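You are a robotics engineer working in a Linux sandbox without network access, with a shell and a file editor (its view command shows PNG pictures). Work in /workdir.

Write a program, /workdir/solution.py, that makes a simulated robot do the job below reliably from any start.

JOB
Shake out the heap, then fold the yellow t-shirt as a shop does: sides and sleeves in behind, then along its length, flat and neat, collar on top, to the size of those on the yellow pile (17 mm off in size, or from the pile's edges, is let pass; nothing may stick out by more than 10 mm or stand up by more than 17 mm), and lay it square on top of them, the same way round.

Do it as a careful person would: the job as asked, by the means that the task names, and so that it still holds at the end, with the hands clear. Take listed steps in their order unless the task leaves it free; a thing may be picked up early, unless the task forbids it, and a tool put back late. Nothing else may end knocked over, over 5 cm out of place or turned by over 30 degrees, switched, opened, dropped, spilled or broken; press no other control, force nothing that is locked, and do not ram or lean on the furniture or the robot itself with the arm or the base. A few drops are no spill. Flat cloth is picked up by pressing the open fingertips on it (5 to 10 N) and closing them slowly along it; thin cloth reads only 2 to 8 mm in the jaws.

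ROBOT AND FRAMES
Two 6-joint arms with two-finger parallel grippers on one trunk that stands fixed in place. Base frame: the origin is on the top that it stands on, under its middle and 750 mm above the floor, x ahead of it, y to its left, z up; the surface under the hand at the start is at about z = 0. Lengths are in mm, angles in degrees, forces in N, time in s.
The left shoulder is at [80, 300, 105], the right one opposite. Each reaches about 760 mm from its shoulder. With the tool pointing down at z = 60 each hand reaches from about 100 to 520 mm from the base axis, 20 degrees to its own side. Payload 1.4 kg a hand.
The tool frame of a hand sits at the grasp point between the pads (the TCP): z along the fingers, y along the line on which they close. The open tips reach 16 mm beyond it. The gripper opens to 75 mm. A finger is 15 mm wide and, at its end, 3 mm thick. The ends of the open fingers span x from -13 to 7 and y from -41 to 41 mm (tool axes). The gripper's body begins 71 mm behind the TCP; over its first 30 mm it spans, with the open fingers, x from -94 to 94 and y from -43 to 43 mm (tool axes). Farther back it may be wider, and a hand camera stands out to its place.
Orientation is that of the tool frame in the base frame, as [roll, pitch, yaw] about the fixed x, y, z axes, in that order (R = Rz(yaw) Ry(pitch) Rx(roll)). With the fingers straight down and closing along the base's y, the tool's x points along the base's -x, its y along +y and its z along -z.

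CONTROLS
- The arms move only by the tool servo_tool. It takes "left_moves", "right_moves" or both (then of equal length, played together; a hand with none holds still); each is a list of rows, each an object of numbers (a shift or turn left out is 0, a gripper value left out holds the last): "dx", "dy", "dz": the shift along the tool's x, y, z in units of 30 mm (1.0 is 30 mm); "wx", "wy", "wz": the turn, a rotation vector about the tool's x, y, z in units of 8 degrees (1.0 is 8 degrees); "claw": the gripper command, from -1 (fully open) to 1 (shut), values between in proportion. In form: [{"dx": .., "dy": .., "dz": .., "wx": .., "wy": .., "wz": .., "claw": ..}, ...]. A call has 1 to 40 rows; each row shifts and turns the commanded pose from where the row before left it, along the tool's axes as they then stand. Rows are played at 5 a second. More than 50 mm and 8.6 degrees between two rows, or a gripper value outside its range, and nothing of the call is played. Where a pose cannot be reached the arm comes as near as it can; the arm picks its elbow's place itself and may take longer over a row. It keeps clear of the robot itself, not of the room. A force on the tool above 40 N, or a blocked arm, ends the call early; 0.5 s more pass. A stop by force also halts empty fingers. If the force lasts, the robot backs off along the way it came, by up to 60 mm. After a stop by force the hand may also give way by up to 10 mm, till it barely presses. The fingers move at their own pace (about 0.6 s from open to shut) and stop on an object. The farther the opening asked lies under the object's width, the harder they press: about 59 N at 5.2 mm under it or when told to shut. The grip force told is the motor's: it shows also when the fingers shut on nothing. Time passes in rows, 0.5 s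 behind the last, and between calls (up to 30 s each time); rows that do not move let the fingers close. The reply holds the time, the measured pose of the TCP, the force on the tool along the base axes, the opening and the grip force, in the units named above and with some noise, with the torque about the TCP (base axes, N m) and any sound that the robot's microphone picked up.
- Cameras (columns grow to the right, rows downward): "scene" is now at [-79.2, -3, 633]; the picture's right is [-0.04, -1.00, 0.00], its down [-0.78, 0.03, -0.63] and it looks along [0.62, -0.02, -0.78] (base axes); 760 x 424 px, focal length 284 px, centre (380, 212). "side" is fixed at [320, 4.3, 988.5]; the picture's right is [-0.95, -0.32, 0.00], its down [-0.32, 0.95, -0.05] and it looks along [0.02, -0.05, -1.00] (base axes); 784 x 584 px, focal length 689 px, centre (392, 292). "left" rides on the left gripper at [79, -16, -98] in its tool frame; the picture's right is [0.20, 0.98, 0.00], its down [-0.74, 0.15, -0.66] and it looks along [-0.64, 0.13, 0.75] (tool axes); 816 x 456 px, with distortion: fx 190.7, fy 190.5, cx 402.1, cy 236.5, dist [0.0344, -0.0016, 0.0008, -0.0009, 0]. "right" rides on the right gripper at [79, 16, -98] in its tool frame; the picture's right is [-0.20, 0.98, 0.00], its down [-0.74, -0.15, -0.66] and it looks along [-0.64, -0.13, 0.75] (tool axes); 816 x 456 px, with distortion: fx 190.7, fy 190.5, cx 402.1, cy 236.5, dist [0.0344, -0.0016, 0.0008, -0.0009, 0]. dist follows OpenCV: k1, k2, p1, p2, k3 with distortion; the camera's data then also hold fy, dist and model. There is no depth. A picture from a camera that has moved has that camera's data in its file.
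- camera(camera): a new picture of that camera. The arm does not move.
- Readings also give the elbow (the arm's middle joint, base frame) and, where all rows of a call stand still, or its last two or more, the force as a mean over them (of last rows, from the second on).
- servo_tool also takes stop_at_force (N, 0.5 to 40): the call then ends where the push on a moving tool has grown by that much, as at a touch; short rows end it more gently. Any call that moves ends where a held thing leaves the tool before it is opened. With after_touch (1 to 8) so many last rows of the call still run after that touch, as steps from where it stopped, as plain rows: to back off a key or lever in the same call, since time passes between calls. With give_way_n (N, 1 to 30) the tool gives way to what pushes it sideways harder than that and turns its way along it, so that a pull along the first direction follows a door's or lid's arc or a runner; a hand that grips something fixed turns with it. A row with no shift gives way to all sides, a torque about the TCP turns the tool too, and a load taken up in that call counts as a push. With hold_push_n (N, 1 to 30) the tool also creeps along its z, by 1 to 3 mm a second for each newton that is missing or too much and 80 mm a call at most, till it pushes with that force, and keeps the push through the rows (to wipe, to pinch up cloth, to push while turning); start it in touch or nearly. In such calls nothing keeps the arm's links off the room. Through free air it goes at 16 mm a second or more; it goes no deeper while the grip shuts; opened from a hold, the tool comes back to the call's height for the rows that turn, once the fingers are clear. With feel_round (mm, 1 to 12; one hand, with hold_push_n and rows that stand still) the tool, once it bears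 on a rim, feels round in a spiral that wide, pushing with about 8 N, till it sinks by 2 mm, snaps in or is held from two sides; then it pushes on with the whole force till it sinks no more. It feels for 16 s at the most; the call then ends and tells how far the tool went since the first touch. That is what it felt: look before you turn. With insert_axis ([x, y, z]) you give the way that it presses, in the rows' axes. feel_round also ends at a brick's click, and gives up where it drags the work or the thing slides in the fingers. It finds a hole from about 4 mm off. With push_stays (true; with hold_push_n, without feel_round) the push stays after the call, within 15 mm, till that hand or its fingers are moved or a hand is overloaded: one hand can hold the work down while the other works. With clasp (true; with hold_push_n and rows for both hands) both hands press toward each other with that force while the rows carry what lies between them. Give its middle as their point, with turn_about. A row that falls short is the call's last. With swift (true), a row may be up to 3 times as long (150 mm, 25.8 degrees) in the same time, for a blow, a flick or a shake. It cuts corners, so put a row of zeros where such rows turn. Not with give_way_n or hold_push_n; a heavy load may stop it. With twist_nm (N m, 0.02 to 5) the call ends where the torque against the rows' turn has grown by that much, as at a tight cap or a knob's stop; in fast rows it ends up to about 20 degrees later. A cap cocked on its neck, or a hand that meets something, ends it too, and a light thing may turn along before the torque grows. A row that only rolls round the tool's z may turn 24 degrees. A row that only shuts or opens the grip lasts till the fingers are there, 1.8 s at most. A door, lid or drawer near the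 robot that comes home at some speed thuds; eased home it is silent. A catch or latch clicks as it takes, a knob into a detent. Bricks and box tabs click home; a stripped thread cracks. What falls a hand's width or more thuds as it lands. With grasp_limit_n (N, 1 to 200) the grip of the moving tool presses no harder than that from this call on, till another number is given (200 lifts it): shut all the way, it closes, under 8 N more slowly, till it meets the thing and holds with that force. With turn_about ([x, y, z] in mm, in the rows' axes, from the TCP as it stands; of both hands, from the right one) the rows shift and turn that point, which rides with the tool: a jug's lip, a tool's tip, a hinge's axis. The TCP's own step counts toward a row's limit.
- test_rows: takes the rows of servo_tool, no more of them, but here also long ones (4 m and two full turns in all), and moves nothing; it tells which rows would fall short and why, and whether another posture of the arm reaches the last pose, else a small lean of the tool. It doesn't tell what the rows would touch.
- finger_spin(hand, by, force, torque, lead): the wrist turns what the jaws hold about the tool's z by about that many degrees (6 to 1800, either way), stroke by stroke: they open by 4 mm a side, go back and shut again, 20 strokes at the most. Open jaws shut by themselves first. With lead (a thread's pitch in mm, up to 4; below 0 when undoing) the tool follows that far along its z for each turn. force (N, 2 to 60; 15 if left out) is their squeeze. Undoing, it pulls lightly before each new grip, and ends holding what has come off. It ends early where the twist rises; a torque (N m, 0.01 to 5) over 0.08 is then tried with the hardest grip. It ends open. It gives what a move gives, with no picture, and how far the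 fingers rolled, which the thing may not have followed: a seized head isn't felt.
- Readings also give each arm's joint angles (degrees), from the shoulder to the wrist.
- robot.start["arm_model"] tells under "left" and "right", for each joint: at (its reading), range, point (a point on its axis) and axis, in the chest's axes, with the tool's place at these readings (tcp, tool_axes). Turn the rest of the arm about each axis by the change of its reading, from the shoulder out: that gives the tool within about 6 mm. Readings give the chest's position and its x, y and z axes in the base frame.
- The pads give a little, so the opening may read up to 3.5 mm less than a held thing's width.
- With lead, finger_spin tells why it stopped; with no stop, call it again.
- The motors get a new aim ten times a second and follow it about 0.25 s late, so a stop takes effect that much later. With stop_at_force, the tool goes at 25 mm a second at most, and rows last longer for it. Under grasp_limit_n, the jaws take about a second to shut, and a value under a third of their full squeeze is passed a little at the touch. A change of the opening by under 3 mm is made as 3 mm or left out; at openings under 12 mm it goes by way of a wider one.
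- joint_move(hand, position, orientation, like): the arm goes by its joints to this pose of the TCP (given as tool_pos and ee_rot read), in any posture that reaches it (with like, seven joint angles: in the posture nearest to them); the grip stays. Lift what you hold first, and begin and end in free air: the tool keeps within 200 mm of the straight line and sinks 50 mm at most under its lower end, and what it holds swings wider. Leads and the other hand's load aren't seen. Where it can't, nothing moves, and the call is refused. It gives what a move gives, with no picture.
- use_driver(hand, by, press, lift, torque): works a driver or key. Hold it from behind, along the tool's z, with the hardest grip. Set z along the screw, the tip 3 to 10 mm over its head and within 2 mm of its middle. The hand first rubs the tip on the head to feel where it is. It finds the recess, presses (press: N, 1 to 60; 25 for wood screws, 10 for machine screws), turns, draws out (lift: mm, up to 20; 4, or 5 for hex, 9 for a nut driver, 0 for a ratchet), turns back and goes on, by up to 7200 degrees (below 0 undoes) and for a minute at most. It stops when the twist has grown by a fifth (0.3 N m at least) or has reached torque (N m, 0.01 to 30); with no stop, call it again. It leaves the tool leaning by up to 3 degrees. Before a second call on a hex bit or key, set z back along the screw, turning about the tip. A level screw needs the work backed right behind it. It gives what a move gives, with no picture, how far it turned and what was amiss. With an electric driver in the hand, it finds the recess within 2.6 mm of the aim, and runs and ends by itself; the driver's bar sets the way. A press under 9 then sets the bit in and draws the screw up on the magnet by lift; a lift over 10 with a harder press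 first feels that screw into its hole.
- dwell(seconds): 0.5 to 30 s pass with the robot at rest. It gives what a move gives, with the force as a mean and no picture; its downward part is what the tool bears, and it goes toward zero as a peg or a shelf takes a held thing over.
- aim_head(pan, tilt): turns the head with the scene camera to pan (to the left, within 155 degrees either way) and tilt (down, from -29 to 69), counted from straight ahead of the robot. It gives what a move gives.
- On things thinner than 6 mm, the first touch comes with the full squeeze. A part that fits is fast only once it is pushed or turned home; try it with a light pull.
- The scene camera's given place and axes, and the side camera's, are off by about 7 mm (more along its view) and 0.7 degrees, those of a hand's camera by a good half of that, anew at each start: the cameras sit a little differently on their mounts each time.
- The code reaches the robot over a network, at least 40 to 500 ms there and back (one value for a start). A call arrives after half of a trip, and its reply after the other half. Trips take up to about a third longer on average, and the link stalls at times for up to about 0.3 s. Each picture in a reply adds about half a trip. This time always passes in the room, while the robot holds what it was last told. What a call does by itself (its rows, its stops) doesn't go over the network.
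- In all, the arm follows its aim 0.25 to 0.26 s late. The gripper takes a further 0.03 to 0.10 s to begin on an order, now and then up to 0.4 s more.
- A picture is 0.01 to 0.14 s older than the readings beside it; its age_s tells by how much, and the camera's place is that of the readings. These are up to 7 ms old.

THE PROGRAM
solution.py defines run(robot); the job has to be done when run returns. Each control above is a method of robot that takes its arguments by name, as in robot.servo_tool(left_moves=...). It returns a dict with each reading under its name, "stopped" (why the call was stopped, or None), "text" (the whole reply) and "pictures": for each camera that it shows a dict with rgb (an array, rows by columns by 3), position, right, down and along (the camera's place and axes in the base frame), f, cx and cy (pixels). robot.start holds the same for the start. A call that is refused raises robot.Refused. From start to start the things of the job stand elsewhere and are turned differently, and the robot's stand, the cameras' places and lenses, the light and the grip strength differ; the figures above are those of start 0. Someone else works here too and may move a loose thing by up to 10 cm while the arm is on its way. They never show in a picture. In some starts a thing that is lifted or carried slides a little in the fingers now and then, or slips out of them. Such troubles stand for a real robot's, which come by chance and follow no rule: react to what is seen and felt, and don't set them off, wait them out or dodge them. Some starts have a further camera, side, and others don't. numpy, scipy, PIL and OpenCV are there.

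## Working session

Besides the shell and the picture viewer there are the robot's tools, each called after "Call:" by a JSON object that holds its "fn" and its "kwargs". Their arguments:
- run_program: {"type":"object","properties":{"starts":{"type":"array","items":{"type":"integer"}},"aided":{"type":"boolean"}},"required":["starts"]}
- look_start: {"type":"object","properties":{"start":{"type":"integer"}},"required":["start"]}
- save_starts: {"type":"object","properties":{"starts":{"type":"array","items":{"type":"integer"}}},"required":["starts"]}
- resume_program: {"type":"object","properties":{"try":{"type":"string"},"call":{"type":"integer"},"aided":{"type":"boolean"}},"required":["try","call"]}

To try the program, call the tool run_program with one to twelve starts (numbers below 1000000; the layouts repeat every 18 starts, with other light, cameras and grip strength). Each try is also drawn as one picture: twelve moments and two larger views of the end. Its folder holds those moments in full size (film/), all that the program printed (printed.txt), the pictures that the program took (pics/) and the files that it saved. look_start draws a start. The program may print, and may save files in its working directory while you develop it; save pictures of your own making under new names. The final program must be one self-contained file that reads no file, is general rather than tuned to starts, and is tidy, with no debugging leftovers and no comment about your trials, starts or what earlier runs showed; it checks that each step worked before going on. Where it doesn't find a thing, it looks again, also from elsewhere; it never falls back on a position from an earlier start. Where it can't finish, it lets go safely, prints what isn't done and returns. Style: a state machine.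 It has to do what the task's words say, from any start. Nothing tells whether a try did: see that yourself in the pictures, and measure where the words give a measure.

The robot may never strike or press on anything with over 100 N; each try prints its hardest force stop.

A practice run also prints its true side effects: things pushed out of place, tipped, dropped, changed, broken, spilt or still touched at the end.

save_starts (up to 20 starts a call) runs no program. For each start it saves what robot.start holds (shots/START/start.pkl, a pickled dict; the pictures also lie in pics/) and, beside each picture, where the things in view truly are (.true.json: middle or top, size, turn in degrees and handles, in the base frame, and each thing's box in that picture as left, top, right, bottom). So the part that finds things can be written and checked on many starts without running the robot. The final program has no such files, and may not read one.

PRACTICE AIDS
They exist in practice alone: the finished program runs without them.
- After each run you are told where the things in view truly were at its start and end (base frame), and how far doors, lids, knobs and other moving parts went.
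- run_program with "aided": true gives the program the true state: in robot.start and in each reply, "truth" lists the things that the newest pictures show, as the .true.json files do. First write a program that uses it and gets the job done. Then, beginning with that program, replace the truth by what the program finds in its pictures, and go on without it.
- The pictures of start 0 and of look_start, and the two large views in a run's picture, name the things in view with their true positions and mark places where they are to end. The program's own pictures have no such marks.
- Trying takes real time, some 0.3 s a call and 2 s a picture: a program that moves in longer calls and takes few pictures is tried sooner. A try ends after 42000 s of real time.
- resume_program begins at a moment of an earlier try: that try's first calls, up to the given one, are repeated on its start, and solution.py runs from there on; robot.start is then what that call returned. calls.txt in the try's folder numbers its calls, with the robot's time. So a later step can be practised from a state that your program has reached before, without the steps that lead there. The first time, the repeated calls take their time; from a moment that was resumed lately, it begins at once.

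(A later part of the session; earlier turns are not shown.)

```bash
cd /workdir; wc -l src/*.py; cat src/e_job.py
```

```text
  141 src/a_arm.py
  262 src/b_motion.py
  294 src/c_vision.py
  384 src/d_skills.py
  568 src/e_job.py
 1649 total


# ------------------------------------------------------------------ the job

PARKED, BESIDE = (310.0, -395.0), (398.0, -215.0)
ROUNDED_EDGES = (6.0, 5.0)
FOLD_ALLOWANCE, SPRING_BACK, TAPER, CUFF = 10.5, 6.0, 0.04, 310.0
# Ways to take a corner of the hem, the best first: how far from the hem, the play of the hand's heading, its swing.
CORNER_STANCES = ((0, 20.0, 5), (0, 30.0, 2), (0, 28.0, -3), (20, 25.0, 0), (25, 30.0, -8), (58, 30.0, -12))
# Ways to take the hem of the strip: the hands' twist toward each other, and their forward swing.
HEM_STANCES = ((108, 6.0), (100, 0.0), (100, -10.0))
SCOOP_PITCH, SCOOP_GAP, SCOOP_START, SCOOP_END = 32.0, 64.0, -14.0, 28.0
MOST_REGRIPS, MOST_TROUBLES = 18, 40
LAST_START, TIME_LIMIT = 2400.0, 3200.0
STEPS = ("shaking the heap out", "folding the sides in", "folding the shirt along its length",
         "laying it square on the pile")


class Spoilt(Trouble):
    """The shirt does not lie as a state needs it; it has to be shaken out anew."""


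class Job(Skills):
    """The state machine. A state looks, checks what it finds, acts, and returns the next state."""

    def __init__(self, robot):
        super().__init__(robot)
        self.holder, self.holds_end, self.turned, self.regrips = "left", False, False, 0
        self.half_span, self.drape, self.spreads = 0.0, None, 0
        self.bench = self.hem = self.shirt = self.lean = self.chest = None
        self.sides_open = []
        self.bare = self.on_pile = None
        self.steps_done = 0

    def survey(self):
        """Finds the table's edges, and a frame to fold in, turned no more than it takes to have both cuffs on the table."""
        self.edges = table_edges([self.look(pan, 52) for pan in (45, 0, -45)])
        self.arms.walls = [edge for edge in self.edges if abs(wrap(bearing(edge[0]) - 150)) < 90]
        benches = [Frame((390 + abs(turn), -turn), turn).moved(-390, 0) for turn in (0, -5, 5, -10, 10, -15, 15)]
        self.bench = min(benches, key=lambda bench: max(*self.overhang(bench.place([[400, 235], [400, -235]])), 0))
        return self.park_tray

    def park_tray(self):
        """Slides the tray out of the room that the spread shirt needs."""
        self.find_pile()
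        if self.bench.local(self.pile.box(*TRAY_HALF))[:, 1].max() > -250:
            self.bring_tray(self.bench.moved(*PARKED), 12)
        return self.grab_heap

    # Shaking out

    def find_heap(self):
        for aside in (15, -25, 55):
            try:
                return lying(self.look_at_shirt(54, aside), BASE, (80, 640), (-480, 640), (55.0,), 4.0).core()
            except Trouble:
                continue
        raise Trouble("the heap is not seen")

    def grab(self, hand, place, heights):
        """Shuts a hand on cloth from above, lower each time till it holds some."""
        arms = self.arms
        for z in heights:
            arms.move([Leg({hand: Goal(gap=OPEN_GAP)}), Leg({hand: arms.goal(hand, at(place, z + 70))}),
                       Leg({hand: arms.goal(hand, at(place, z))}, pace=max(z / 2.5, 8)),
                       Leg({hand: Goal(gap=15.0)}, rows=3), Leg({hand: Goal(gap=0.0)})])
            if arms.opening(hand) > TWO_LAYERS:
                return
        raise Trouble("the fingers got no hold of the shirt")

    def grab_heap(self):
        arms = self.arms
        arms.move([self.rest(high=True)])
        place = self.find_heap()
        hand = "left" if place[1] > -130 else "right"
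        arms.move([Leg({hand: arms.goal(hand, at(place, 230.0))}), Leg({hand: Goal(gap=OPEN_GAP)})])
        place = place + lying(self.picture(hand), Frame(place), (-190, 190), (-190, 190), (55.0,), 4.0).core()
        self.grab(hand, place, (76.0, 40.0, 6.0))
        self.holder, self.holds_end, self.regrips = hand, False, 0
        return self.hang

    def dangling(self, hands, u, v, z):
        """A leg for the holder, at v on its own side, and for the other hand next to it."""
        places = {hand: (v, z) if hand == self.holder else (v - 130, max(z - 80, 50)) for hand in hands}
        return Leg({hand: self.arms.goal(hand, BASE.point(u, SIDE[self.holder] * v, z))
                    for hand, (v, z) in places.items()})

    def take_lowest(self, hands, keep):
        """Trails the lowest tip of the hanging shirt on the table, and has the hand that is not the holder take it."""
        side, taker = SIDE[self.holder], OTHER[self.holder]
        length = np.clip(self.arms.tcp(self.holder)[2] - self.look_at_hanging(hands).extent(1)[0], 200, 525)
        keep = keep and length > (390 if len(hands) == 1 else 225)
        start, end = np.array([250.0, -80.0 if len(hands) == 1 else -10.0]), np.array([425.0, 210.0])
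        inward = self.on_table(end * [1, side], 70) * [1, side] - end
        start, end = start + inward * [0.1, 1.2], end + inward
        legs = [self.dangling(hands, *start + share * (end - start), max(length + z, 60))
                for share, z in ((0.0, 25), (0.62, -65), (1.0, -200))]
        letting_go = [hand for hand in hands if hand == taker or not keep]
        if not keep:
            legs.append(self.dangling(hands, *end - [15, 10], 70))
        if letting_go:
            legs += self.release(letting_go, 45) + [self.rest(letting_go)]
        self.arms.move(legs)
        self.take(lambda scene: self.tip_spot(taker, lying(scene, BASE, (120, 480), (-220, 220)), (-1, -0.7 * side)))
        self.holder, self.holds_end = taker, True
        return self.stretch if keep else self.hang

    def hang(self):
        """Hangs the shirt from one hand and shakes it. What hangs lowest is a corner of the hem or a cuff."""
        hands, other = [self.holder], OTHER[self.holder]
        self.count_regrip()
        self.arms.move([Leg(self.shifted(hands, 60 * UP)),
                        Leg({**self.dangling(hands, 330, 40, 220).goals, **self.rest([other]).goals}),
                        self.dangling(hands, 330, 20, 550)])
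        self.shake(hands)
        return self.take_lowest(hands, self.holds_end)

    def stretch(self):
        """Pulls the shirt taut between the hands and shakes it."""
        lift = Leg({hand: Goal(by=np.array([0, SIDE[hand] * 25 * (self.arms.pos[OTHER[hand]][2] > 40), 70]))
                    for hand in HANDS if self.arms.pos[hand][2] < 40})
        self.arms.move([lift, self.abreast(380, 130, 240), self.abreast(400, 130, 490)])
        self.half_span = self.tauten(255)
        self.shake(HANDS)
        self.drape = self.look_at_hanging(HANDS)
        return self.choose_regrip

    def count_regrip(self):
        self.regrips += 1
        if self.regrips > MOST_REGRIPS:
            raise Spoilt("the shirt does not come open")

    def choose_regrip(self):
        """Where a whole edge hangs below, both hands take its corners; else one hand takes the lowest tip."""
        drape = self.drape
        self.count_regrip()
        self.turned, self.spreads = False, 0
        if drape.depth > 175 + 3.5 * abs(drape.tilt) and 225 < drape.breadth < 335 and drape.overhang < 45:
            return self.lay_lower_edge
        apex = drape.tip((0, -1), 10.0)[0]
        if drape.depth < 300 and abs(apex) > 40:
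            self.holder = "right" if apex > 0 else "left"
        return self.untwist if drape.area < 34000 else self.trade

    def untwist(self):
        """One hand lets go of a shirt that is wound round itself."""
        self.arms.move([Leg({OTHER[self.holder]: Goal(gap=45.0)}, rows=3)])
        return self.hang

    def trade(self):
        """The holder keeps its grip, and the other hand gives up its own for the lowest tip."""
        self.arms.move([self.dangling(HANDS, 350, 65, 520)])
        self.shake(HANDS)
        return self.take_lowest(HANDS, True)

    def lay_lower_edge(self):
        """Levels the lower edge of the hanging shirt and trails it onto the table, so that it points to the robot.

        The rest of the shirt sinks in a loop beyond the hands, which has to stay on the table too."""
        drape, loop = self.drape, np.array([[520.0, 150.0], [520.0, -150.0]])
        half, rise = (self.half_span - 14) * direction(-np.clip(drape.tilt, -30, 30))
        far, aside = sum(self.on_table(end, 25) - end for end in loop) + [430, 0]
        v, depth = aside + np.clip(-drape.middle, -50, 50), min(0.8 * drape.depth + 82, 420)
        for near in np.arange(max(far - 218, 190), 310, 22):
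            way_down = [self.abreast(near + share * (far - near), half, depth + z, v, rise)
                        for share, z in ((0.1, 75), (0.0, 28), (0.46, -18), (1.0, -55), (1.02, -125))]
            if self.arms.plan(way_down[:3])[2] < 0.4:
                break
        log('=   lay from', near, far)
        self.arms.move(way_down[:2] + [Leg({}, rows=3)] + way_down[2:] + [self.abreast(far - 5, min(half, 165), 58, v)]
                       + self.release(HANDS, 40, 80) + [self.rest()])
        self.hem = Frame((far - 130, aside))
        return self.take_hem

    def turn_over(self):
        """Sets the hem down and swings it round, so far that each hand can take the other's corner."""
        def holding(u, v, z, turn):
            frame = Frame((u, v), turn)
            return Leg({hand: Goal(frame.point(0, SIDE[hand] * 138, z), facing(frame, hand, 80 - 25 * SIDE[hand], 0))
                        for hand in HANDS})

        way_down = ((370, 110, 450, -30), (285, 200, 420, -55), (300, 120, 190, -55), (320, 25, 28, -55))
        swing = [Leg({"left": Goal(BASE.point(u, v, 28), facing(BASE, "left", twist, 0))})
                 for u, v, twist in ((470, -30, 130), (452, -165, 150))]
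        self.arms.move([holding(*step) for step in way_down] + self.smooth_off(-75, ["right"])
                       + [self.rest(["right"])])
        self.arms.move(swing + self.smooth_off(-110, ["left"]) + [self.rest()])
        self.hem, self.turned = Frame((330, -110), 66), True
        return self.take_hem

    def hem_corners(self, scene):
        """The spots on the near edge of the cloth, just inside its corners, at which the fingers close across it."""
        shape = lying(scene, self.hem, (-130, 130), (-250, 250))
        left, right = (shape.tip((-1.7, side)) for side in (1, -1))
        turn = bearing(left - right) - 90
        if np.linalg.norm(left - right) < 200 or abs(turn) > 40:
            raise Spoilt("the hem does not lie open")
        frame = self.hem.moved(*(left + right) / 2, turn)
        shape = lying(scene, frame, (-90, 90), (-260, 260))
        wishes = {}
        for hand in HANDS:
            side = SIDE[hand]
            v = shape.edge(1, side, 10, 36)[0]
            u = shape.edge(0, -1, *sorted([v - 30 * side, v - 6 * side]))[0]
            wishes[hand] = (u + 5, v - 13 * side, -90 * side)
        self.half_span = (wishes["left"][1] - wishes["right"][1]) / 2
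        return self.spots(frame, wishes, 34.0)

    def take_hem(self):
        """Shakes the shirt by its near edge, and tells whether that is the hem, with the print toward the robot."""
        self.take(self.hem_corners)
        log('=   hem half', I(self.half_span))
        if not 126 < self.half_span < 151:
            return self.stretch
        half = self.half_span = max(self.half_span + 4, 140)
        self.arms.move([Leg(self.shifted(HANDS, 70 * UP)), self.along_hem(BASE, 380, half - 8, 240, 45),
                        self.along_hem(BASE, 420, half, 490, 82)])
        self.shake(HANDS)
        self.drape = self.look_at_hanging(HANDS)
        depths, print_depth = self.drape.depths(), self.drape.print_depth()
        whole = np.median(depths) > (350 if print_depth is None else 332) and min(depths) > 230
        if not whole or (print_depth is not None and print_depth < 180):
            return self.choose_regrip
        return self.turn_over if print_depth is None and not self.turned else self.spread

    def spread(self):
        """Draws the shirt out over the table's edge, so that it lies face down with its hem toward the robot."""
        bench, half = self.bench, self.half_span
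        dip = [self.along_hem(bench, u, half, z, lean)
               for u, z, lean in ((350, 450, 80), (460, 330, 70), (575, 215, 55), (590, 460, 80))]
        draw = [self.along_hem(bench, 590, half, 440, 78, rows=3), self.along_hem(bench, 244, half, 118, 20, 62),
                self.along_hem(bench, 128, half - 2, 24, 20, 48, pace=30)]
        self.arms.move(dip + draw + self.release(HANDS, 24, 70) + [self.rest()])
        self.hem, self.spreads = bench.moved(122, 0), self.spreads + 1
        return self.check_spread

    def check_spread(self):
        """The shirt has to lie face down, open and square to the robot, with both sleeves out."""
        shirt = Spread(self.look_at_shirt(), self.hem)
        reach = min(SIDE[hand] * shirt.shape.tip((0, SIDE[hand]))[1] for hand in HANDS) - shirt.half
        log('=   spread', I([shirt.length, shirt.half, *[SIDE[hand] * shirt.shape.tip((0, SIDE[hand]))[1] for hand in HANDS], shirt.frame.heading]), I(shirt.frame.origin))
        self.turned = shirt.shape.print_area < 1500
        if self.turned and shirt.half > 142 and reach > 12 and abs(wrap(shirt.frame.heading - self.bench.heading)) < 7:
            self.shirt, self.sides_open, self.steps_done = shirt.frame, list(HANDS), 1
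            return self.fold_side
        if self.spreads > 2:
            raise Spoilt("the shirt does not lie flat")
        return self.take_hem

    # Folding

    def cuff_and_corner(self, scene):
        """The spots on the side that is to be turned in next: at the top of its cuff, and at its corner of the hem.

        The hands lean so that their outer fingers, which get under the edge, are the lower ones."""
        at_cuff, shirt = self.sides_open[0], self.shirt
        at_hem, side = OTHER[at_cuff], SIDE[at_cuff]
        shape = lying(scene, shirt, (-40, 500), (-290, 290))
        border = shape.border(1, side, 220, 420)
        border = border[self.overhang(shirt.place(border)) < -12]
        if not len(border):
            raise Spoilt("the sleeve does not lie on the table")
        top = border[np.argmax(border @ [0.6, side]), 0]
        u, v = border[np.argmin(abs(border[:, 0] - top + 19 + 14 * self.misses))]
        log('=   cuff', I([u, v]))

        def option(farther, play, swing):
            near = max(22.0, 150 - shirt.place([0, 150 * side])[0]) + farther
            corner = shape.edge(1, side, near - 12, near + 18)[0]
            swings = {at_cuff: 2 * direction(shirt.heading - 90 * side),
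                      at_hem: -swing * radial(at_hem, shirt.place([near, corner]))}
            return self.spots(shirt, {at_cuff: (u, v - 8 * side, 0.0), at_hem: (near, corner - 6 * side, 0.0)},
                              30.0, play, swings)

        return self.roomiest(option(*stance) for stance in CORNER_STANCES)

    def shoulder_excess(self, side):
< truncated lines 285-317 >
...v + SIDE[hand] * max(55 - apart / 2, 0) for hand, v in across.items()}

    def hem_ends(self, scene):
        """The spots on the hem of the strip, in the middle of the sides that are turned in on it."""
        strip = Spread(scene, self.shirt, 8.0)
        log('=   strip', I([strip.length, strip.half, strip.frame.heading]), I(strip.frame.origin), [I([strip.shape.edge(1, side, u, u + 50)[0] for side in (1, -1)]) for u in (10, 110, 210, 320)])
        misfit = np.array([strip.shape.width(u, u + 50) for u in (110, 210, 320)]) + 2 * (SPRING_BACK - PILE_HALF[1])
        if misfit.max() > 22 or misfit.min() < -30 or misfit[1:].mean() < -15:
            raise Spoilt("the sides are not folded in as they should be")
        self.shirt, self.chest, self.steps_done = strip.frame, strip.shape.width(245, 295), 2
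        heading, places = strip.frame.heading, {}
        for hand, v in self.inside_edges(strip.shape, 14, 50, 20.0, 42.0).items():
            places[hand] = strip.frame.place([strip.shape.edge(0, -1, *sorted([v - 24 * SIDE[hand], v]))[0] + 10, v])

        def option(twist, forward):
            atts = {hand: attitude(heading - twist * side, self.lean + 2) + attitude(0.0, forward, heading)
                    for hand, side in SIDE.items()}
            return {hand: Spot(places[hand], atts[hand], 38.0, (4.0, 10.0)) for hand in HANDS}

        return self.roomiest(option(*stance) for stance in HEM_STANCES)

    def shoulder_corner(self, hand, frame, guess):
        """Where the shoulder end and the side edge of the strip lie, as a hand that is over them sees it."""
        side = SIDE[hand]
        shape = lying(self.picture(hand), frame, (guess - 130, guess + 100), sorted([10 * side, 160 * side]),
                      (7.0 + self.level[hand],))
        v = shape.edge(1, side, guess - 110, guess - 60)[0]
        return np.array([shape.edge(0, 1, *sorted([v - 45 * side, v - 15 * side]))[0], v])

    def fold_length(self):
        """Lays the hem, with the sides that are turned in on it, on the shoulders, and creases the side edges."""
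        spots, arms = self.take(self.hem_ends, FOUR_LAYERS), self.arms
        frames = {hand: Frame(self.shirt.origin + self.offset[hand], self.shirt.heading) for hand in HANDS}
        across = {hand: frames[hand].local(arms.tcp(hand))[1] + 3 * SIDE[hand] for hand in HANDS}
        atts = {hand: facing(self.shirt, hand, 97, 0, self.lean) for hand in HANDS}
        end, skew, shift, wider = 350.0, 0.0, 0.0, 0.0

        def carried(u, z, atts=atts):
            places = {hand: (u + side * skew, across[hand] + shift + side * wider) for hand, side in SIDE.items()}
            return Leg({hand: Goal(frames[hand].point(*places[hand], z + self.level[hand]), atts[hand])
                        for hand in HANDS}, pace=35)

        legs = [carried(16, 60, {hand: spots[hand].att for hand in HANDS}), carried(28, 140), carried(42, 212),
                carried(130, 208), carried(200, 165), carried(247, 120)]
        for way_on in (((-52, 100), (-24, 72)), ((0, 46),)):
            arms.move(legs)
            self.check_grip(HANDS)
            self.side()
            corners = np.array([self.shoulder_corner(hand, frames[hand], end) for hand in HANDS])
            log('=   corners', I(corners), 'across', I(list(across.values())))
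            end, shift = np.clip(corners[:, 0].mean() - 15, 280, 400), np.clip(corners[:, 1].mean(), -22, 22)
            skew = np.clip(0.3 * (corners[0, 0] - corners[1, 0]), -7, 7)
            wider = np.clip((corners[0, 1] - corners[1, 1] - self.chest) / 2 - 2, 0, 6)
            legs = [carried(end + u, z) for u, z in way_on]
        arms.move(legs + self.smooth_off(self.shirt.heading))
        creases = {hand: frames[hand].place([(end - u, across[hand] + shift + side * (wider + 10 + TAPER * u))
                                             for u in (45, 22, 115, 92)]) for hand, side in SIDE.items()}
        self.pat(creases, dict(arms.att), 6.0)
        self.shirt = self.shirt.moved(end - 80, 0, 180)
        return self.flatten

    def flatten(self):
        """Pats the folded shirt flat, from its middle to its open end."""
        frame = self.shirt = Folded(self.look_at_shirt(), self.shirt, (4.0, 16.0)).frame
        rows = [[frame.place([u, side * v]) for v in (-45, 45)] for u, side in ((35, 1), (-8, -1), (-50, 1), (-90, -1))]
        self.pat_flat(np.concatenate(rows), frame.heading + 200, 9.0)
        return self.check_folded

    def check_folded(self):
        """The folded shirt has to be of the pile's size, with straight sides."""
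        folded = Folded(self.look_at_shirt(), self.shirt, (4.0, 16.0))
        misfit = np.array([folded.length, folded.width]) + ROUNDED_EDGES - 2 * PILE_HALF
        bulge = max(folded.shape.bulge(1, side, -75, 75) for side in (1, -1))
        log('=   bundle', I([folded.length, folded.width, folded.frame.heading]), I(folded.frame.origin), 'misfit', I(misfit), 'bulge', I(bulge))
        if (abs(misfit) > [26, 16]).any() or bulge > 11:
            raise Spoilt("the folded shirt is not neat or not of the pile's size")
        self.shirt, self.steps_done = folded.frame, 3
        return self.fetch_tray

    # Stacking

    def fetch_tray(self):
        """Slides the tray next to the folded shirt, where both hands reach the pile."""
        self.find_pile()
        edge = self.shirt.box(*PILE_HALF)[:, 1].min()
        self.bring_tray(Frame((BESIDE[0], min(BESIDE[1], edge - 10 - TRAY_HALF[1]))), 7)
        return self.sight_pile

    def feel_pile(self, hand, bare):
        """Sets a hand's shut fingertips on the bare pile, where the head sees them; keeps that hand's offset there."""
        arms, side, grid = self.arms, SIDE[hand], raster((-70.0, 105.0), (-82.0, 82.0), 1.0)
        place, points = self.pile.place([10, 52 * side]), raised(self.pile.place(grid), PILE_TOP)
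        att = arms.leaned_clear(hand, at(place, PILE_TOP + 50), pitched(self.pile, hand, 30, 4), radial(hand, place))
        spots = {hand: Spot(place, att, 0.0, floor=PILE_TOP, scoop=np.zeros(3))}
        for _ in range(3):
            arms.move([self.over(spots, HOVER + 45, False, free=True)])
            self.press(spots)
            view, corner = self.picture("scene"), arms.tcp(hand) + arms.frame(hand) @ [6, 0, TIP]
            arms.move([Leg(self.shifted(spots, 70 * UP))])
            finger = pieces(view.sample(view.light, points) < 0.48 * bare.sample(bare.light, points), 60)
            if not finger:
                raise Trouble("the fingertips are not seen on the pile")
            offset = corner[:2] - self.pile.place(Shape(finger[0], grid).tip((-1, -0.4 * side), 2.0))
            log('=   felt', hand, I(offset), I(self.level[hand]))
            hidden = np.linalg.norm(offset) > 38
            before, self.offset[hand] = self.offset[hand], np.zeros(2) if hidden else offset
            if np.linalg.norm(self.offset[hand] - before) < 17:
                break
        arms.move([self.rest(spots)])

    def sight_pile(self):
        """Looks at the bare pile from above, and has each hand learn where it reads the pile's top."""
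        scene, on_table = self.find_pile(), (self.offset, self.level)
        self.bare = Folded(self.look_from_above(), self.pile, (PILE_TOP - 13,))
        self.offset, self.level = dict.fromkeys(HANDS, np.zeros(2)), dict.fromkeys(HANDS, 0.0)
        for hand in HANDS[::-1]:
            self.feel_pile(hand, scene)
        self.on_pile, (self.offset, self.level) = (self.offset, self.level), on_table
        return self.stack

    def fold_ends(self, scene):
        """The spots from which one finger scoops the fold up against the other, which comes down behind it."""
        self.shirt = Folded(scene, self.shirt, (4.0, 16.0)).frame
        frame, spots = self.shirt.moved(0, 0, 180), {}
        shape = lying(scene, frame, (-170, 170), (-150, 150), (5.0, 14.0))
        ahead, down = direction(SCOOP_PITCH)
        scoop = at((SCOOP_END - SCOOP_START - ahead * SCOOP_GAP / 2) * direction(frame.heading),
                   -down * (SCOOP_GAP / 2 - 10))
        for hand, v in self.inside_edges(shape, -85, -45, 24.0, 32.0).items():
            nose = shape.edge(0, -1, *sorted([v - 20 * SIDE[hand], v + 5 * SIDE[hand]]))[0]
            place = frame.place([nose + SCOOP_START + ahead * SCOOP_GAP / 2 - down * TIP, v])
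            spots[hand] = Spot(place, pitched(frame, hand, self.lean, SCOOP_PITCH), SCOOP_GAP, (5.0, 14.0), 0.0,
                               frame.place([nose + 10, v + 8 * SIDE[hand]]), scoop)
            log('=   fold end', I([nose, v]))
        return spots

    def stack(self):
        """Lifts the shirt by its fold, and draws it onto the pile from the collar's end, face up."""
        arms, half = self.arms, PILE_HALF[0]
        self.take(self.fold_ends, EIGHT_LAYERS)
        shirt = self.shirt.moved(0, 0, 180)
        across = {hand: shirt.local(arms.tcp(hand)[:2] - self.offset[hand])[1] + 3 * SIDE[hand] for hand in HANDS}
        log('=   across', I(list(across.values())))

        def holding(frame, u, z, pitch, pace=35):
            return Leg({hand: Goal(frame.point(u, across[hand], z) + at(self.offset[hand], self.level[hand]),
                                   pitched(frame, hand, self.lean, pitch)) for hand in HANDS}, pace=pace)

        lift = [holding(shirt, *step) for step in ((-80, 55, 30, 25), (-10, 165, 30), (15, 275, 39))]
        self.offset, self.level = self.on_pile
        near = max(-half - 20, 246 - self.pile.place([0, across["right"]])[0] - self.offset["right"][0])
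        arms.move(lift + [holding(self.pile, near, 275, 39, 28)])
        self.check_grip(HANDS)
        self.side()
        way_down = ((near + 5, 245, 35, 18), (-half + 30, 220, 32, 25), (-half + 88, 180, 27, 30),
                    (-half + 148, 122, 16, 30), (half - 44, 82, 12, 15))
        arms.move([holding(self.pile, *step) for step in way_down])
        self.check_grip(HANDS)
        log('=   laid', self.look(bearing(self.pile.origin + [80, 0]), 54) and self.top())
        arms.move(self.smooth_off(self.pile.heading, gap=48.0) + [self.rest()])
        return self.flatten_stack

    def flatten_stack(self):
        """Pats the shirt flat on the pile."""
        log('=   top', self.top())
        places = ((85, 0), (85, 55), (85, -55), (35, -45), (35, 45), (-15, 45), (-15, -45), (-65, -50), (-65, 50),
                  (100, 55), (100, 0), (100, -55), (60, -45), (60, 45))
        self.pat_flat(self.pile.place(places), self.pile.heading + 10, PILE_TOP + 11)
        log('=   top', self.top())
        self.arms.move([self.rest(high=True)])
        return self.check_stack

    def check_stack(self):
        """Seen from above, the shirt has to lie face up, with its edges over those of the pile."""
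        bare = self.bare
        shape = lying(self.look_from_above(), bare.frame, (-170, 170), (-150, 150), (PILE_TOP + 12,), 1.5)
        self.arms.move([self.rest(high=True)])
        if shape.print_area < 0.6 * bare.shape.print_area:
            raise Spoilt("the shirt does not lie face up")
        half = (np.array([bare.length, bare.width]) + ROUNDED_EDGES) / 2

        def beyond(axis, sign, low, high):
            return np.percentile(sign * shape.border(axis, sign, low, high)[:, axis], 90) - half[axis]

        over = np.array([[beyond(0, sign, -75, 75) for sign in (1, -1)], [beyond(1, sign, -100, 105) for sign in (1, -1)]])
        bulge = max(shape.bulge(1, 1, -75, 75), shape.bulge(1, -1, -75, 75), shape.bulge(0, 1, -60, 60))
        ahead, aside = shape.marks.mean(0) - bare.shape.marks.mean(0)
        log('=   stacked', 'bare', I([bare.length, bare.width]), 'print', I([ahead, aside]), 'over', I(over), 'bulge', I(bulge))
        log('=   truly', self.top())
        if over.max() > 14 or over.sum(1).max() > 16 or bulge > 10 or not -33 < ahead < 8 or abs(aside) > 24:
            raise Spoilt("the shirt does not lie square on the pile")
        self.steps_done = 4
        return self.return_tray

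    def return_tray(self):
        """Slides the tray back to where it stood."""
        if self.home is not None:
            top = STACK_TOP if self.steps_done == len(STEPS) else PILE_TOP
            self.find_pile(top)
            self.bring_tray(self.home, 12, top)
            self.home = None
        return None

    # Starting over

    def clear_pile(self):
        """Lifts the shirt away from the tray or off the pile, and lets it down on the table."""
        self.arms.move([self.rest(high=True)])
        try:
            beside = lying(self.look_at_shirt(), self.pile, (-400, 400), (-400, 500), (15.0,), 4.0, 9000)
            place, heights = self.pile.place(beside.core()), (30.0, 6.0)
        except Trouble:
            place, heights = self.pile.origin, (PILE_TOP + 12, PILE_TOP + 2)
        hand = "left" if place[1] > -60 else "right"
        self.grab(hand, place, heights)
        self.arms.move([Leg({hand: self.arms.goal(hand, at(place, 300))})])
        self.let_go()
        return self.park_tray

    # Running

    def recover(self, state, trouble, failures):
        """The state to go on from after a trouble."""
        print(f"{state.__name__}: {trouble}")
        shaking = state in (self.hang, self.stretch, self.trade, self.lay_lower_edge, self.turn_over, self.take_hem,
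                            self.spread)
        holding = self.holding_hands()
        if shaking and state != self.hang and len(holding) == 1 and not isinstance(trouble, Spoilt):
            self.holder = holding[0]
            return self.untwist
        self.let_go()
        if shaking and not isinstance(trouble, Spoilt):
            return self.park_tray
        if failures % 3 and state not in (self.fold_length, self.stack) and not isinstance(trouble, Spoilt):
            return self.take_hem if state == self.fold_side else state
        if state in (self.survey, self.return_tray):
            return None
        self.steps_done = 0
        if self.pile is None or self.arms.reading["t"] > LAST_START:
            return self.return_tray
        on_tray = state in (self.park_tray, self.fetch_tray, self.sight_pile, self.stack, self.flatten_stack,
                            self.check_stack)
        return self.clear_pile if on_tray else self.park_tray

    def run(self):
        state, troubles = self.survey, []
        while state is not None and len(troubles) < MOST_TROUBLES and self.arms.reading["t"] < TIME_LIMIT:
            try:
                state = self.step(state)
            except (Trouble, self.robot.Refused) as trouble:
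                troubles.append(state)
                state = self.recover(state, trouble, troubles.count(state))
        if state is not None:
            self.let_go()
        undone = STEPS[self.steps_done:] + ("putting the tray back",) * (self.home is not None)
        print("not done: " + ", ".join(undone) if undone else "done: the shirt lies folded on the pile")

    def step(self, state):
        return state()
```

```bash
cd /workdir; cat src/d_skills.py
```

```text
# ------------------------------------------------------------------ skills

HOVER, RIM_LEAN, ASLANT = 30.0, 16.0, 10.0
# The least openings that fingers read when they are shut on cloth.
ONE_LAYER, TWO_LAYERS, FOUR_LAYERS, EIGHT_LAYERS = 0.1, 1.0, 2.3, 4.4
CAMERA = np.array([79.0, -16.0, -98.0])


class Spot:
    """A place to pinch, as the head's camera sees it, with the hand's attitude and opening.

    The outline round the focus, which lies between the heights, guides the hand. A hand that scoops does not press:
    it skims the table as it shuts, and moves by so much."""

    def __init__(self, xy, att, gap, heights=(4.0,), floor=2.0, focus=None, scoop=None):
        self.xy, self.att, self.gap, self.heights, self.scoop = xy, att, gap, heights, scoop
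        self.focus = xy if focus is None else focus
        x, y, z = tool_frame(att[:2], att[2])[2]
        self.touch = floor + 7 * abs(x) + (gap / 2 + 3) * abs(y) - TIP * z


def facing(frame, hand, twist, forward, inward=0.0):
    """A hand's attitude in a frame: turned toward the other hand, its fingertips swung forward and inward."""
    return np.append(turn2(frame.heading) @ [forward, -SIDE[hand] * inward], frame.heading - SIDE[hand] * twist)


def pitched(frame, hand, inward, pitch):
    """The attitude of a hand that holds an edge which runs across a frame: leaned inward, then pitched about that edge.

    Both hands also lean toward the tray's side, which gives the left one reach and lifts the right one's camera."""
    att = facing(frame, hand, 90, 0, inward + SIDE[hand] * ASLANT)
    return attitude_of(rotation(-pitch * at(direction(frame.heading + 90), 0.0)) @ tool_frame(att[:2], att[2]))


class Skills:
    """Looking, pinching, shaking, laying down and sliding the tray."""

    def __init__(self, robot):
        self.robot, self.arms = robot, Arms(robot)
        self.head = None
        self.edges = []
        self.pile = self.home = None
        self.rim_twist, self.misses = 0.0, 0
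        # What a hand's readings have to be more than the true place, sideways and upward.
        self.offset, self.level = {hand: np.zeros(2) for hand in HANDS}, {hand: 0.0 for hand in HANDS}

    # Looking

    def picture(self, camera):
        picture, arms = self.robot.camera(camera=camera)["pictures"][camera], self.arms
        if camera not in HANDS:
            return View(picture)
        return HandView(picture, arms.tcp(camera), arms.frame(camera), arms.opening(camera))

    def look(self, pan, tilt):
        if self.head != (round(pan), tilt):
            self.head = (round(pan), tilt)
            self.arms.reading = self.robot.aim_head(pan=self.head[0], tilt=tilt)
        return self.picture("scene")

    def look_at_shirt(self, tilt=57, aside=0):
        view = self.look(aside, tilt)
        corners = self.pile.box(*PILE_HALF + 12)
        view.ignore(np.concatenate([raised(corners, 0.0), raised(corners, PILE_TOP)]))
        return view

    def look_at_hanging(self, hands):
        middle = np.mean([self.arms.tcp(hand) for hand in hands], 0)
        return hanging(self.look_at_shirt(45), Frame(middle), (-240.0, 240.0), middle[2])

    def match(self, hand, view, scene, spot):
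        """Matches the cloth round a spot in the hand's picture to the head's, and keeps the offset between them."""
        step, reach = 1.5, 24
        wide = raster(*[(-(40 + reach) * step, (40.5 + reach) * step)] * 2, step)
        near, shifts = wide[reach:-reach, reach:-reach], wide[40:-40, 40:-40]
        weight, seen, expected = np.exp(-(near ** 2).sum(-1) / (2 * 33.0 ** 2)), 1.0, 1.0
        for z in spot.heights:
            points = raised(spot.focus + self.offset[hand] + near, z + self.level[hand])
            weight *= view.covers(points)
            seen = np.minimum(seen, view.plainness(points))
            expected = np.minimum(expected, scene.plainness(raised(spot.focus + wide, z)))
        seen = seen * weight / max(weight.sum(), 1.0)
        score = cv2.matchTemplate(expected.astype(np.float32), seen.astype(np.float32), cv2.TM_CCORR)
        best = np.unravel_index(np.argmax(score - 0.05 * (shifts ** 2).sum(-1) / 20.0 ** 2), score.shape)
        if score[best] < 0.6 or abs(shifts[best]).max() > (reach - 1) * step:
            raise Trouble("the cloth is no longer where it was seen")
        self.offset[hand] = self.offset[hand] - shifts[best]
        return np.linalg.norm(shifts[best])

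    def temper_offsets(self):
        """Offsets change from place to place; of those found last, only a moderate part is kept."""
        self.offset = {hand: np.clip(offset, -18, 18) for hand, offset in self.offset.items()}
        self.level = {hand: np.clip(level, -10, 10) for hand, level in self.level.items()}

    def match_all(self, views, scene, spots):
        return max([self.match(hand, views[hand], scene, spot) for hand, spot in spots.items()])

    # Handling cloth

    def rest(self, hands=HANDS, high=False):
        x, z = (270.0, 400.0) if high else (330.0, 230.0)
        return Leg({hand: self.arms.goal(hand, np.array([x, SIDE[hand] * 320, z])) for hand in hands}, free=True)

    def shifted(self, hands, by, gap=None):
        return {hand: Goal(by=by, gap=gap) for hand in hands}

    def abreast(self, u, half, z, v=0.0, rise=0.0):
        """A leg for both hands to the two sides of a place, the left one raised by as much as the right is lowered."""
        return Leg({hand: self.arms.goal(hand, BASE.point(u, v + side * half, z + side * rise))
                    for hand, side in SIDE.items()})

    def along_hem(self, frame, u, half, z, lean, twist=90.0, **pace):
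        """A leg for hands that hold the hem flat between their pads."""
        return Leg({hand: Goal(frame.point(u, side * half, z), facing(frame, hand, twist, lean))
                    for hand, side in SIDE.items()}, **pace)

    def overhang(self, xy):
        """How far places lie beyond the table's edge."""
        return np.max([xy @ normal - offset for normal, offset in self.edges], 0)

    def on_table(self, xy, margin):
        """The nearest place that lies so far inside the table's edges."""
        for normal, offset in self.edges:
            xy = xy - max(xy @ normal - offset + margin, 0) * normal
        return xy

    def above(self, hand, spot, height):
        """The place that a hand reads when its fingertips are so high over a spot."""
        return at(spot.xy + self.offset[hand], spot.touch + self.level[hand] + height)

    def over(self, spots, height, firm=True, **pace):
        return Leg({hand: Goal(self.above(hand, spot, height), spot.att, spot.gap, firm)
                    for hand, spot in spots.items()}, **pace)

    def press(self, spots):
        """Presses the open fingertips down till they bear, and keeps the level at which they do."""
        arms = self.arms
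        give = {hand: np.linalg.norm(spot.xy - shoulder(hand)[:2]) / 22 - 2 if spot.scoop is None else 8.0
                for hand, spot in spots.items()}
        pace = 8 if all(spot.scoop is None for spot in spots.values()) else 4.5
        legs = [self.over(spots, 15.0, pace=2.75 * pace)]
        for _ in range(4):
            down = {hand: Goal(self.above(hand, spot, -give[hand]), firm=True) for hand, spot in spots.items()}
            arms.move(legs + [Leg(down, pace=pace)])
            self.level.update({hand: arms.tcp(hand)[2] - spot.touch for hand, spot in spots.items()})
            if all(arms.tcp(hand)[2] - arms.pos[hand][2] > 2 + 0.4 * give[hand] for hand in spots):
                return give
            legs = []
        raise Trouble("the fingertips do not meet the table")

    def hover(self, spots):
        """Brings the hands over their spots; returns the pictures of their cameras."""
        self.arms.move([self.over(spots, HOVER + 45, False, free=True), self.over(spots, HOVER)])
        return {hand: self.picture(hand) for hand in spots}

    def pinch(self, spots, scene):
        """Sets the open fingertips on their spots, undoes the slide that the soft arm makes in pressing, and shuts them."""
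        arms, views = self.arms, self.hover(spots)
        self.match_all(views, scene, spots)
        give = self.press(spots)
        if self.match_all(views, scene, spots) > 4.6:
            arms.move([Leg({hand: Goal(at(arms.pos[hand], arms.tcp(hand)[2] + 12), firm=True) for hand in spots})])
            give = self.press(spots)
        settle, shut = {}, {}
        for hand, spot in spots.items():
            sink, scoop = (give[hand], np.zeros(3)) if spot.scoop is None else (0.0, spot.scoop)
            settle[hand] = Goal(by=(arms.pos[hand] - arms.tcp(hand)) * [1, 1, -1] - sink * UP, firm=True)
            shut[hand] = Goal(by=scoop, gap=15.0, firm=True)
        arms.move([Leg(settle, pace=8), Leg(shut, pace=5), Leg({hand: Goal(gap=0.0, firm=True) for hand in spots})])

    def take(self, find_spots, least=TWO_LAYERS):
        """Looks, pinches the spots that find_spots gives for the picture, and tries anew if the fingers hold too little."""
        self.temper_offsets()
        for misses in range(3):
            self.misses, scene = misses, self.look_at_shirt()
            spots = find_spots(scene)
            try:
                self.pinch(spots, scene)
                self.check_grip(spots, least if misses < 2 else ONE_LAYER)
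                return spots
            except Trouble as trouble:
                log('=   retry', trouble)
                if not isinstance(trouble, Blocked):
                    self.offset.update({hand: np.zeros(2) for hand in spots})
                self.let_go(spots)
                if misses == 2:
                    raise

    def spots(self, frame, wishes, gap, play=45.0, swings=None):
        """The spots for hands that are to pinch at (u, v, heading) of a frame, their fingertips swung by so much."""
        places = {hand: frame.place(wish[:2]) for hand, wish in wishes.items()}
        swings = swings or dict.fromkeys(wishes, (0.0, 0.0))
        atts = self.arms.stance({hand: (places[hand] + self.offset[hand], frame.heading + wish[2], swings[hand])
                                 for hand, wish in wishes.items()}, play)
        return {hand: Spot(places[hand], atts[hand], gap) for hand in wishes}

    def roomiest(self, options):
        """Of some sets of spots, the first onto which the arms have a clear way down, or else the least crowded."""
        tried = []
        for spots in options:
            way_down = [self.over(spots, HOVER + 45, False), self.over(spots, HOVER), self.over(spots, -22.0)]
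            tried.append((self.arms.plan(way_down)[2], spots))
            if tried[-1][0] < 0.7:
                break
        log('=   crowding', [round(t[0], 1) for t in tried])
        return min(tried, key=lambda option: option[0])[1]

    def tip_spot(self, hand, shape, way):
        """The spot at which the fingers straddle the tip of the cloth that points farthest in a direction."""
        tip = shape.tip(way)
        inward = shape.inward(tip)
        straight = bearing(radial(hand, tip))
        heading = straight + np.clip(wrap(2 * (bearing(inward) - straight)) / 2, -45, 45)
        return self.spots(BASE, {hand: (*(tip + 18 * inward), heading)}, 42.0)

    def arcs(self, ends, bow):
        """The legs that turn pinched edges over, each on a bow from where it lies to its end, a place and attitude."""
        def on_bow(hand, angle):
            start, (end, att), share = at(self.arms.pos[hand], TIP), ends[hand], (1 - np.cos(angle)) / 2
            height = bow * np.linalg.norm(end[:2] - start[:2]) / 2
            return Goal(start + (end - start) * share + height * np.sin(angle) * UP,
                        self.arms.att[hand] + (att - self.arms.att[hand]) * share)

        return [Leg({hand: on_bow(hand, angle) for hand in ends}, pace=34)
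                for angle in np.radians([25, 55, 90, 125, 155, 180])]

    def check_grip(self, hands, least=ONE_LAYER):
        if min(self.arms.opening(hand) for hand in hands) < least:
            raise Trouble("the fingers hold too little")

    def release(self, hands, gap=30.0, rise=65.0, away=(0.0, 0.0)):
        return [Leg({hand: Goal(gap=gap) for hand in hands}), Leg({hand: Goal(by=at(away, rise)) for hand in hands})]

    def smooth_off(self, heading, hands=HANDS, gap=22.0):
        """The legs that let go of an edge which stands in the jaws, and stroke it over in a direction."""
        way = direction(heading)
        return [Leg({hand: Goal(gap=gap / 2 + 2) for hand in hands}),
                Leg(self.shifted(hands, at(0.4 * gap * way, 0.0), gap), rows=2),
                Leg(self.shifted(hands, at(22 * way, 14.0)), pace=16), Leg(self.shifted(hands, 55 * UP))]

    def pat(self, places, atts, floor):
        """Pats cloth flat with the open fingertips, which feel for the level at the first of each hand's places."""
        first, *others = [{hand: Spot(place, atts[hand], 44.0, floor=floor) for hand, place in zip(places, pair)}
                          for pair in zip(*places.values())]
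        self.arms.move([self.over(first, 60.0, False, free=True)])
        self.press(first)
        legs = [self.over(first, 42.0, False)]
        for spots in others:
            legs += [self.over(spots, 42.0, False), self.over(spots, -7.0, False, pace=25), self.over(spots, 42.0, False)]
        self.arms.move(legs + [self.rest(places)])

    def pat_flat(self, places, heading, floor):
        self.temper_offsets()
        self.pat({"right": places}, self.arms.stance({"right": (places.mean(0), heading, (0.0, 0.0))}, 20.0), floor)

    def shake(self, hands, stroke=100.0, times=2):
        arms = self.arms
        arms.play({hand: [(arms.pos[hand] - drop * UP, arms.att[hand], 0.0) for drop in (stroke, 0.0) * times]
                   for hand in hands}, swift=True)
        self.check_grip(hands)

    def tauten(self, limit, step=20.0):
        """Parts the hands till the cloth between them pulls; returns half of its span."""
        def half(place):
            return (place("left")[1] - place("right")[1]) / 2

        def part(by):
            self.arms.move([Leg({hand: Goal(by=(0.0, side * by, 0.0)) for hand, side in SIDE.items()})])

        while half(self.arms.pos.get) - half(self.arms.tcp) < 7 and half(self.arms.pos.get) < limit:
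            part(step)
        strain = half(self.arms.pos.get) - half(self.arms.tcp)
        if strain > 13:
            part(7 - strain)
        self.check_grip(HANDS)
        return half(self.arms.tcp)

    def holding_hands(self):
        arms = self.arms
        return [hand for hand in HANDS if arms.gap[hand] == 0 and arms.opening(hand) > ONE_LAYER and arms.squeeze(hand) > 1]

    def let_go(self, hands=HANDS):
        """Lowers what is held to the free part of the table, opens the hands and withdraws them."""
        arms = self.arms
        aloft = [hand for hand in self.holding_hands() if hand in hands and arms.pos[hand][2] > 110]
        idle = [hand for hand in hands if hand not in aloft]

        def carried(z):
            shift = self.on_table(np.array([340.0, 70.0]), 150) - np.mean([arms.pos[hand][:2] for hand in aloft], 0)
            return [Leg({hand: arms.goal(hand, at(arms.pos[hand][:2] + shift, z)) for hand in aloft})]

        steps = [lambda: self.release(idle), lambda: [self.rest(idle)]] * bool(idle)
        steps += [lambda: carried(420), lambda: carried(140), lambda: self.release(aloft, 45)[:1],
                  lambda: [self.rest(aloft)]] * bool(aloft)
        for legs in steps:
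            for _ in range(2):
                try:
                    arms.move(legs(), grasp_limit_n=200)
                    break
                except (Trouble, self.robot.Refused):
                    continue
        for hand in hands:
            if arms.gap[hand] > 0 and arms.pos[hand][2] > 200:
                with contextlib.suppress(self.robot.Refused):
                    arms.realign(hand)

    # The tray

    def find_pile(self, top=PILE_TOP):
        """Finds the pile: where it was last, or else anywhere on the table."""
        self.arms.move([self.rest(high=True)])
        pans = [] if self.pile is None else [bearing(self.pile.origin + [80, 0])]
        for pan in pans + [-35, 0, 35, -70, 70]:
            view = self.look(pan, 54)
            guess = pile_guess(view, top)
            if guess is not None and view.covers(raised(guess.box(150, 125), RIM_TOP)).all():
                self.pile = Folded(view, guess, (top - 6, RIM_TOP)).frame
                return view
        raise Trouble("the yellow pile is not seen")

    def look_from_above(self):
        """A picture of the pile, for which the right hand holds its camera straight over it."""
        att = facing(self.pile, "right", -90, 30, 13)
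        place = at(self.pile.origin, 390) - tool_frame(att[:2], att[2]) @ (CAMERA * [1, -1, 1])
        self.arms.move([Leg({"right": Goal(place, att, 20.0)}), Leg({}, rows=2)])
        return self.picture("right")

    def rim_goal(self, pile, z, out=0.0, gap=None):
        place = pile.point(0, -TRAY_HALF[1] - out, z)
        att = self.arms.leaned_clear("right", at(place, max(z, 70)),
                                     facing(pile, "right", self.rim_twist, 0, RIM_LEAN), direction(pile.heading))
        return {"right": Goal(place, att, gap, z < 70)}

    def sight_rim(self):
        """Brings the right hand over the middle of the tray's right rim; returns the pile's frame as that hand reads it."""
        pile, grid = self.pile, raster((-90.0, 0.0), (-60.0, 80.0), 1.0)
        legs = [Leg(self.rim_goal(pile, 150, 10, 22.0))]
        for _ in range(3):
            self.arms.move(legs + [Leg(self.rim_goal(pile, 70, 6))])
            view, rim = self.picture("right"), pile.moved(0, -TRAY_HALF[1])
            tray = pieces(view.shows(view.dark, raised(rim.place(grid), RIM_TOP)), 300)
            across = np.percentile(Shape(tray[0], grid).border(1, -1, -90, 0)[:, 1], 70) if tray else -np.inf
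            if across < -55:
                break
            pile, legs = pile.moved(0, across + 2), []
            if abs(across) < 22:
                return pile
        raise Trouble("the tray's rim is not where it was seen")

    def slide_tray(self, target):
        """Takes the tray by the middle of its right rim and slides it till the pile is at the target."""
        arms, pile = self.arms, self.sight_rim()
        target = Frame(target.origin + pile.origin - self.pile.origin, target.heading)
        for _ in range(4):
            arms.move([Leg(self.rim_goal(pile, 60, 6)), Leg(self.rim_goal(pile, 25, 6), pace=9)])
            if arms.tcp("right")[2] < 32:
                break
            inward = -8 if arms.tcp("right")[2] > 38 else 6
            pile, target = pile.moved(0, inward), target.moved(0, inward)
            arms.move([Leg(self.shifted(["right"], 45 * UP))])
        else:
            raise Trouble("the fingers do not get down round the tray's rim")
        arms.move([Leg(self.rim_goal(pile, 25, 0, 0.0), rows=2)], grasp_limit_n=25)
        self.check_grip(["right"])
        self.home = self.home or self.pile
        arms.move([Leg(self.rim_goal(target, 26), pace=18)])
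        lag = (arms.pos["right"] - arms.tcp("right"))[:2]
        arms.move([Leg(self.rim_goal(Frame(target.origin + lag, target.heading), 26), pace=12)])
        arms.move([Leg(self.rim_goal(target, 26, 2, 16.0)), Leg(self.rim_goal(target, 60, 10), pace=20),
                   Leg(self.rim_goal(target, 150, 20))], grasp_limit_n=200)
        self.pile = Frame(target.origin - pile.origin + self.pile.origin, target.heading)

    def bring_tray(self, target, turn, top=PILE_TOP):
        """Slides the tray till the pile is seen near the target, and learns by how much the hand turns it too far."""
        for leeway in (1.0, 1.2, 1.5, 1.5):
            if self.pile.near(target, 20 * leeway, turn * leeway):
                return
            self.slide_tray(target)
            self.find_pile(top)
            log('=   tray', I(self.pile.origin - target.origin), I(wrap(self.pile.heading - target.heading)), 'twist', I(self.rim_twist))
            self.rim_twist = np.clip(self.rim_twist - 0.8 * wrap(self.pile.heading - target.heading), -10, 10)
        raise Trouble("the tray does not get to its place")
```

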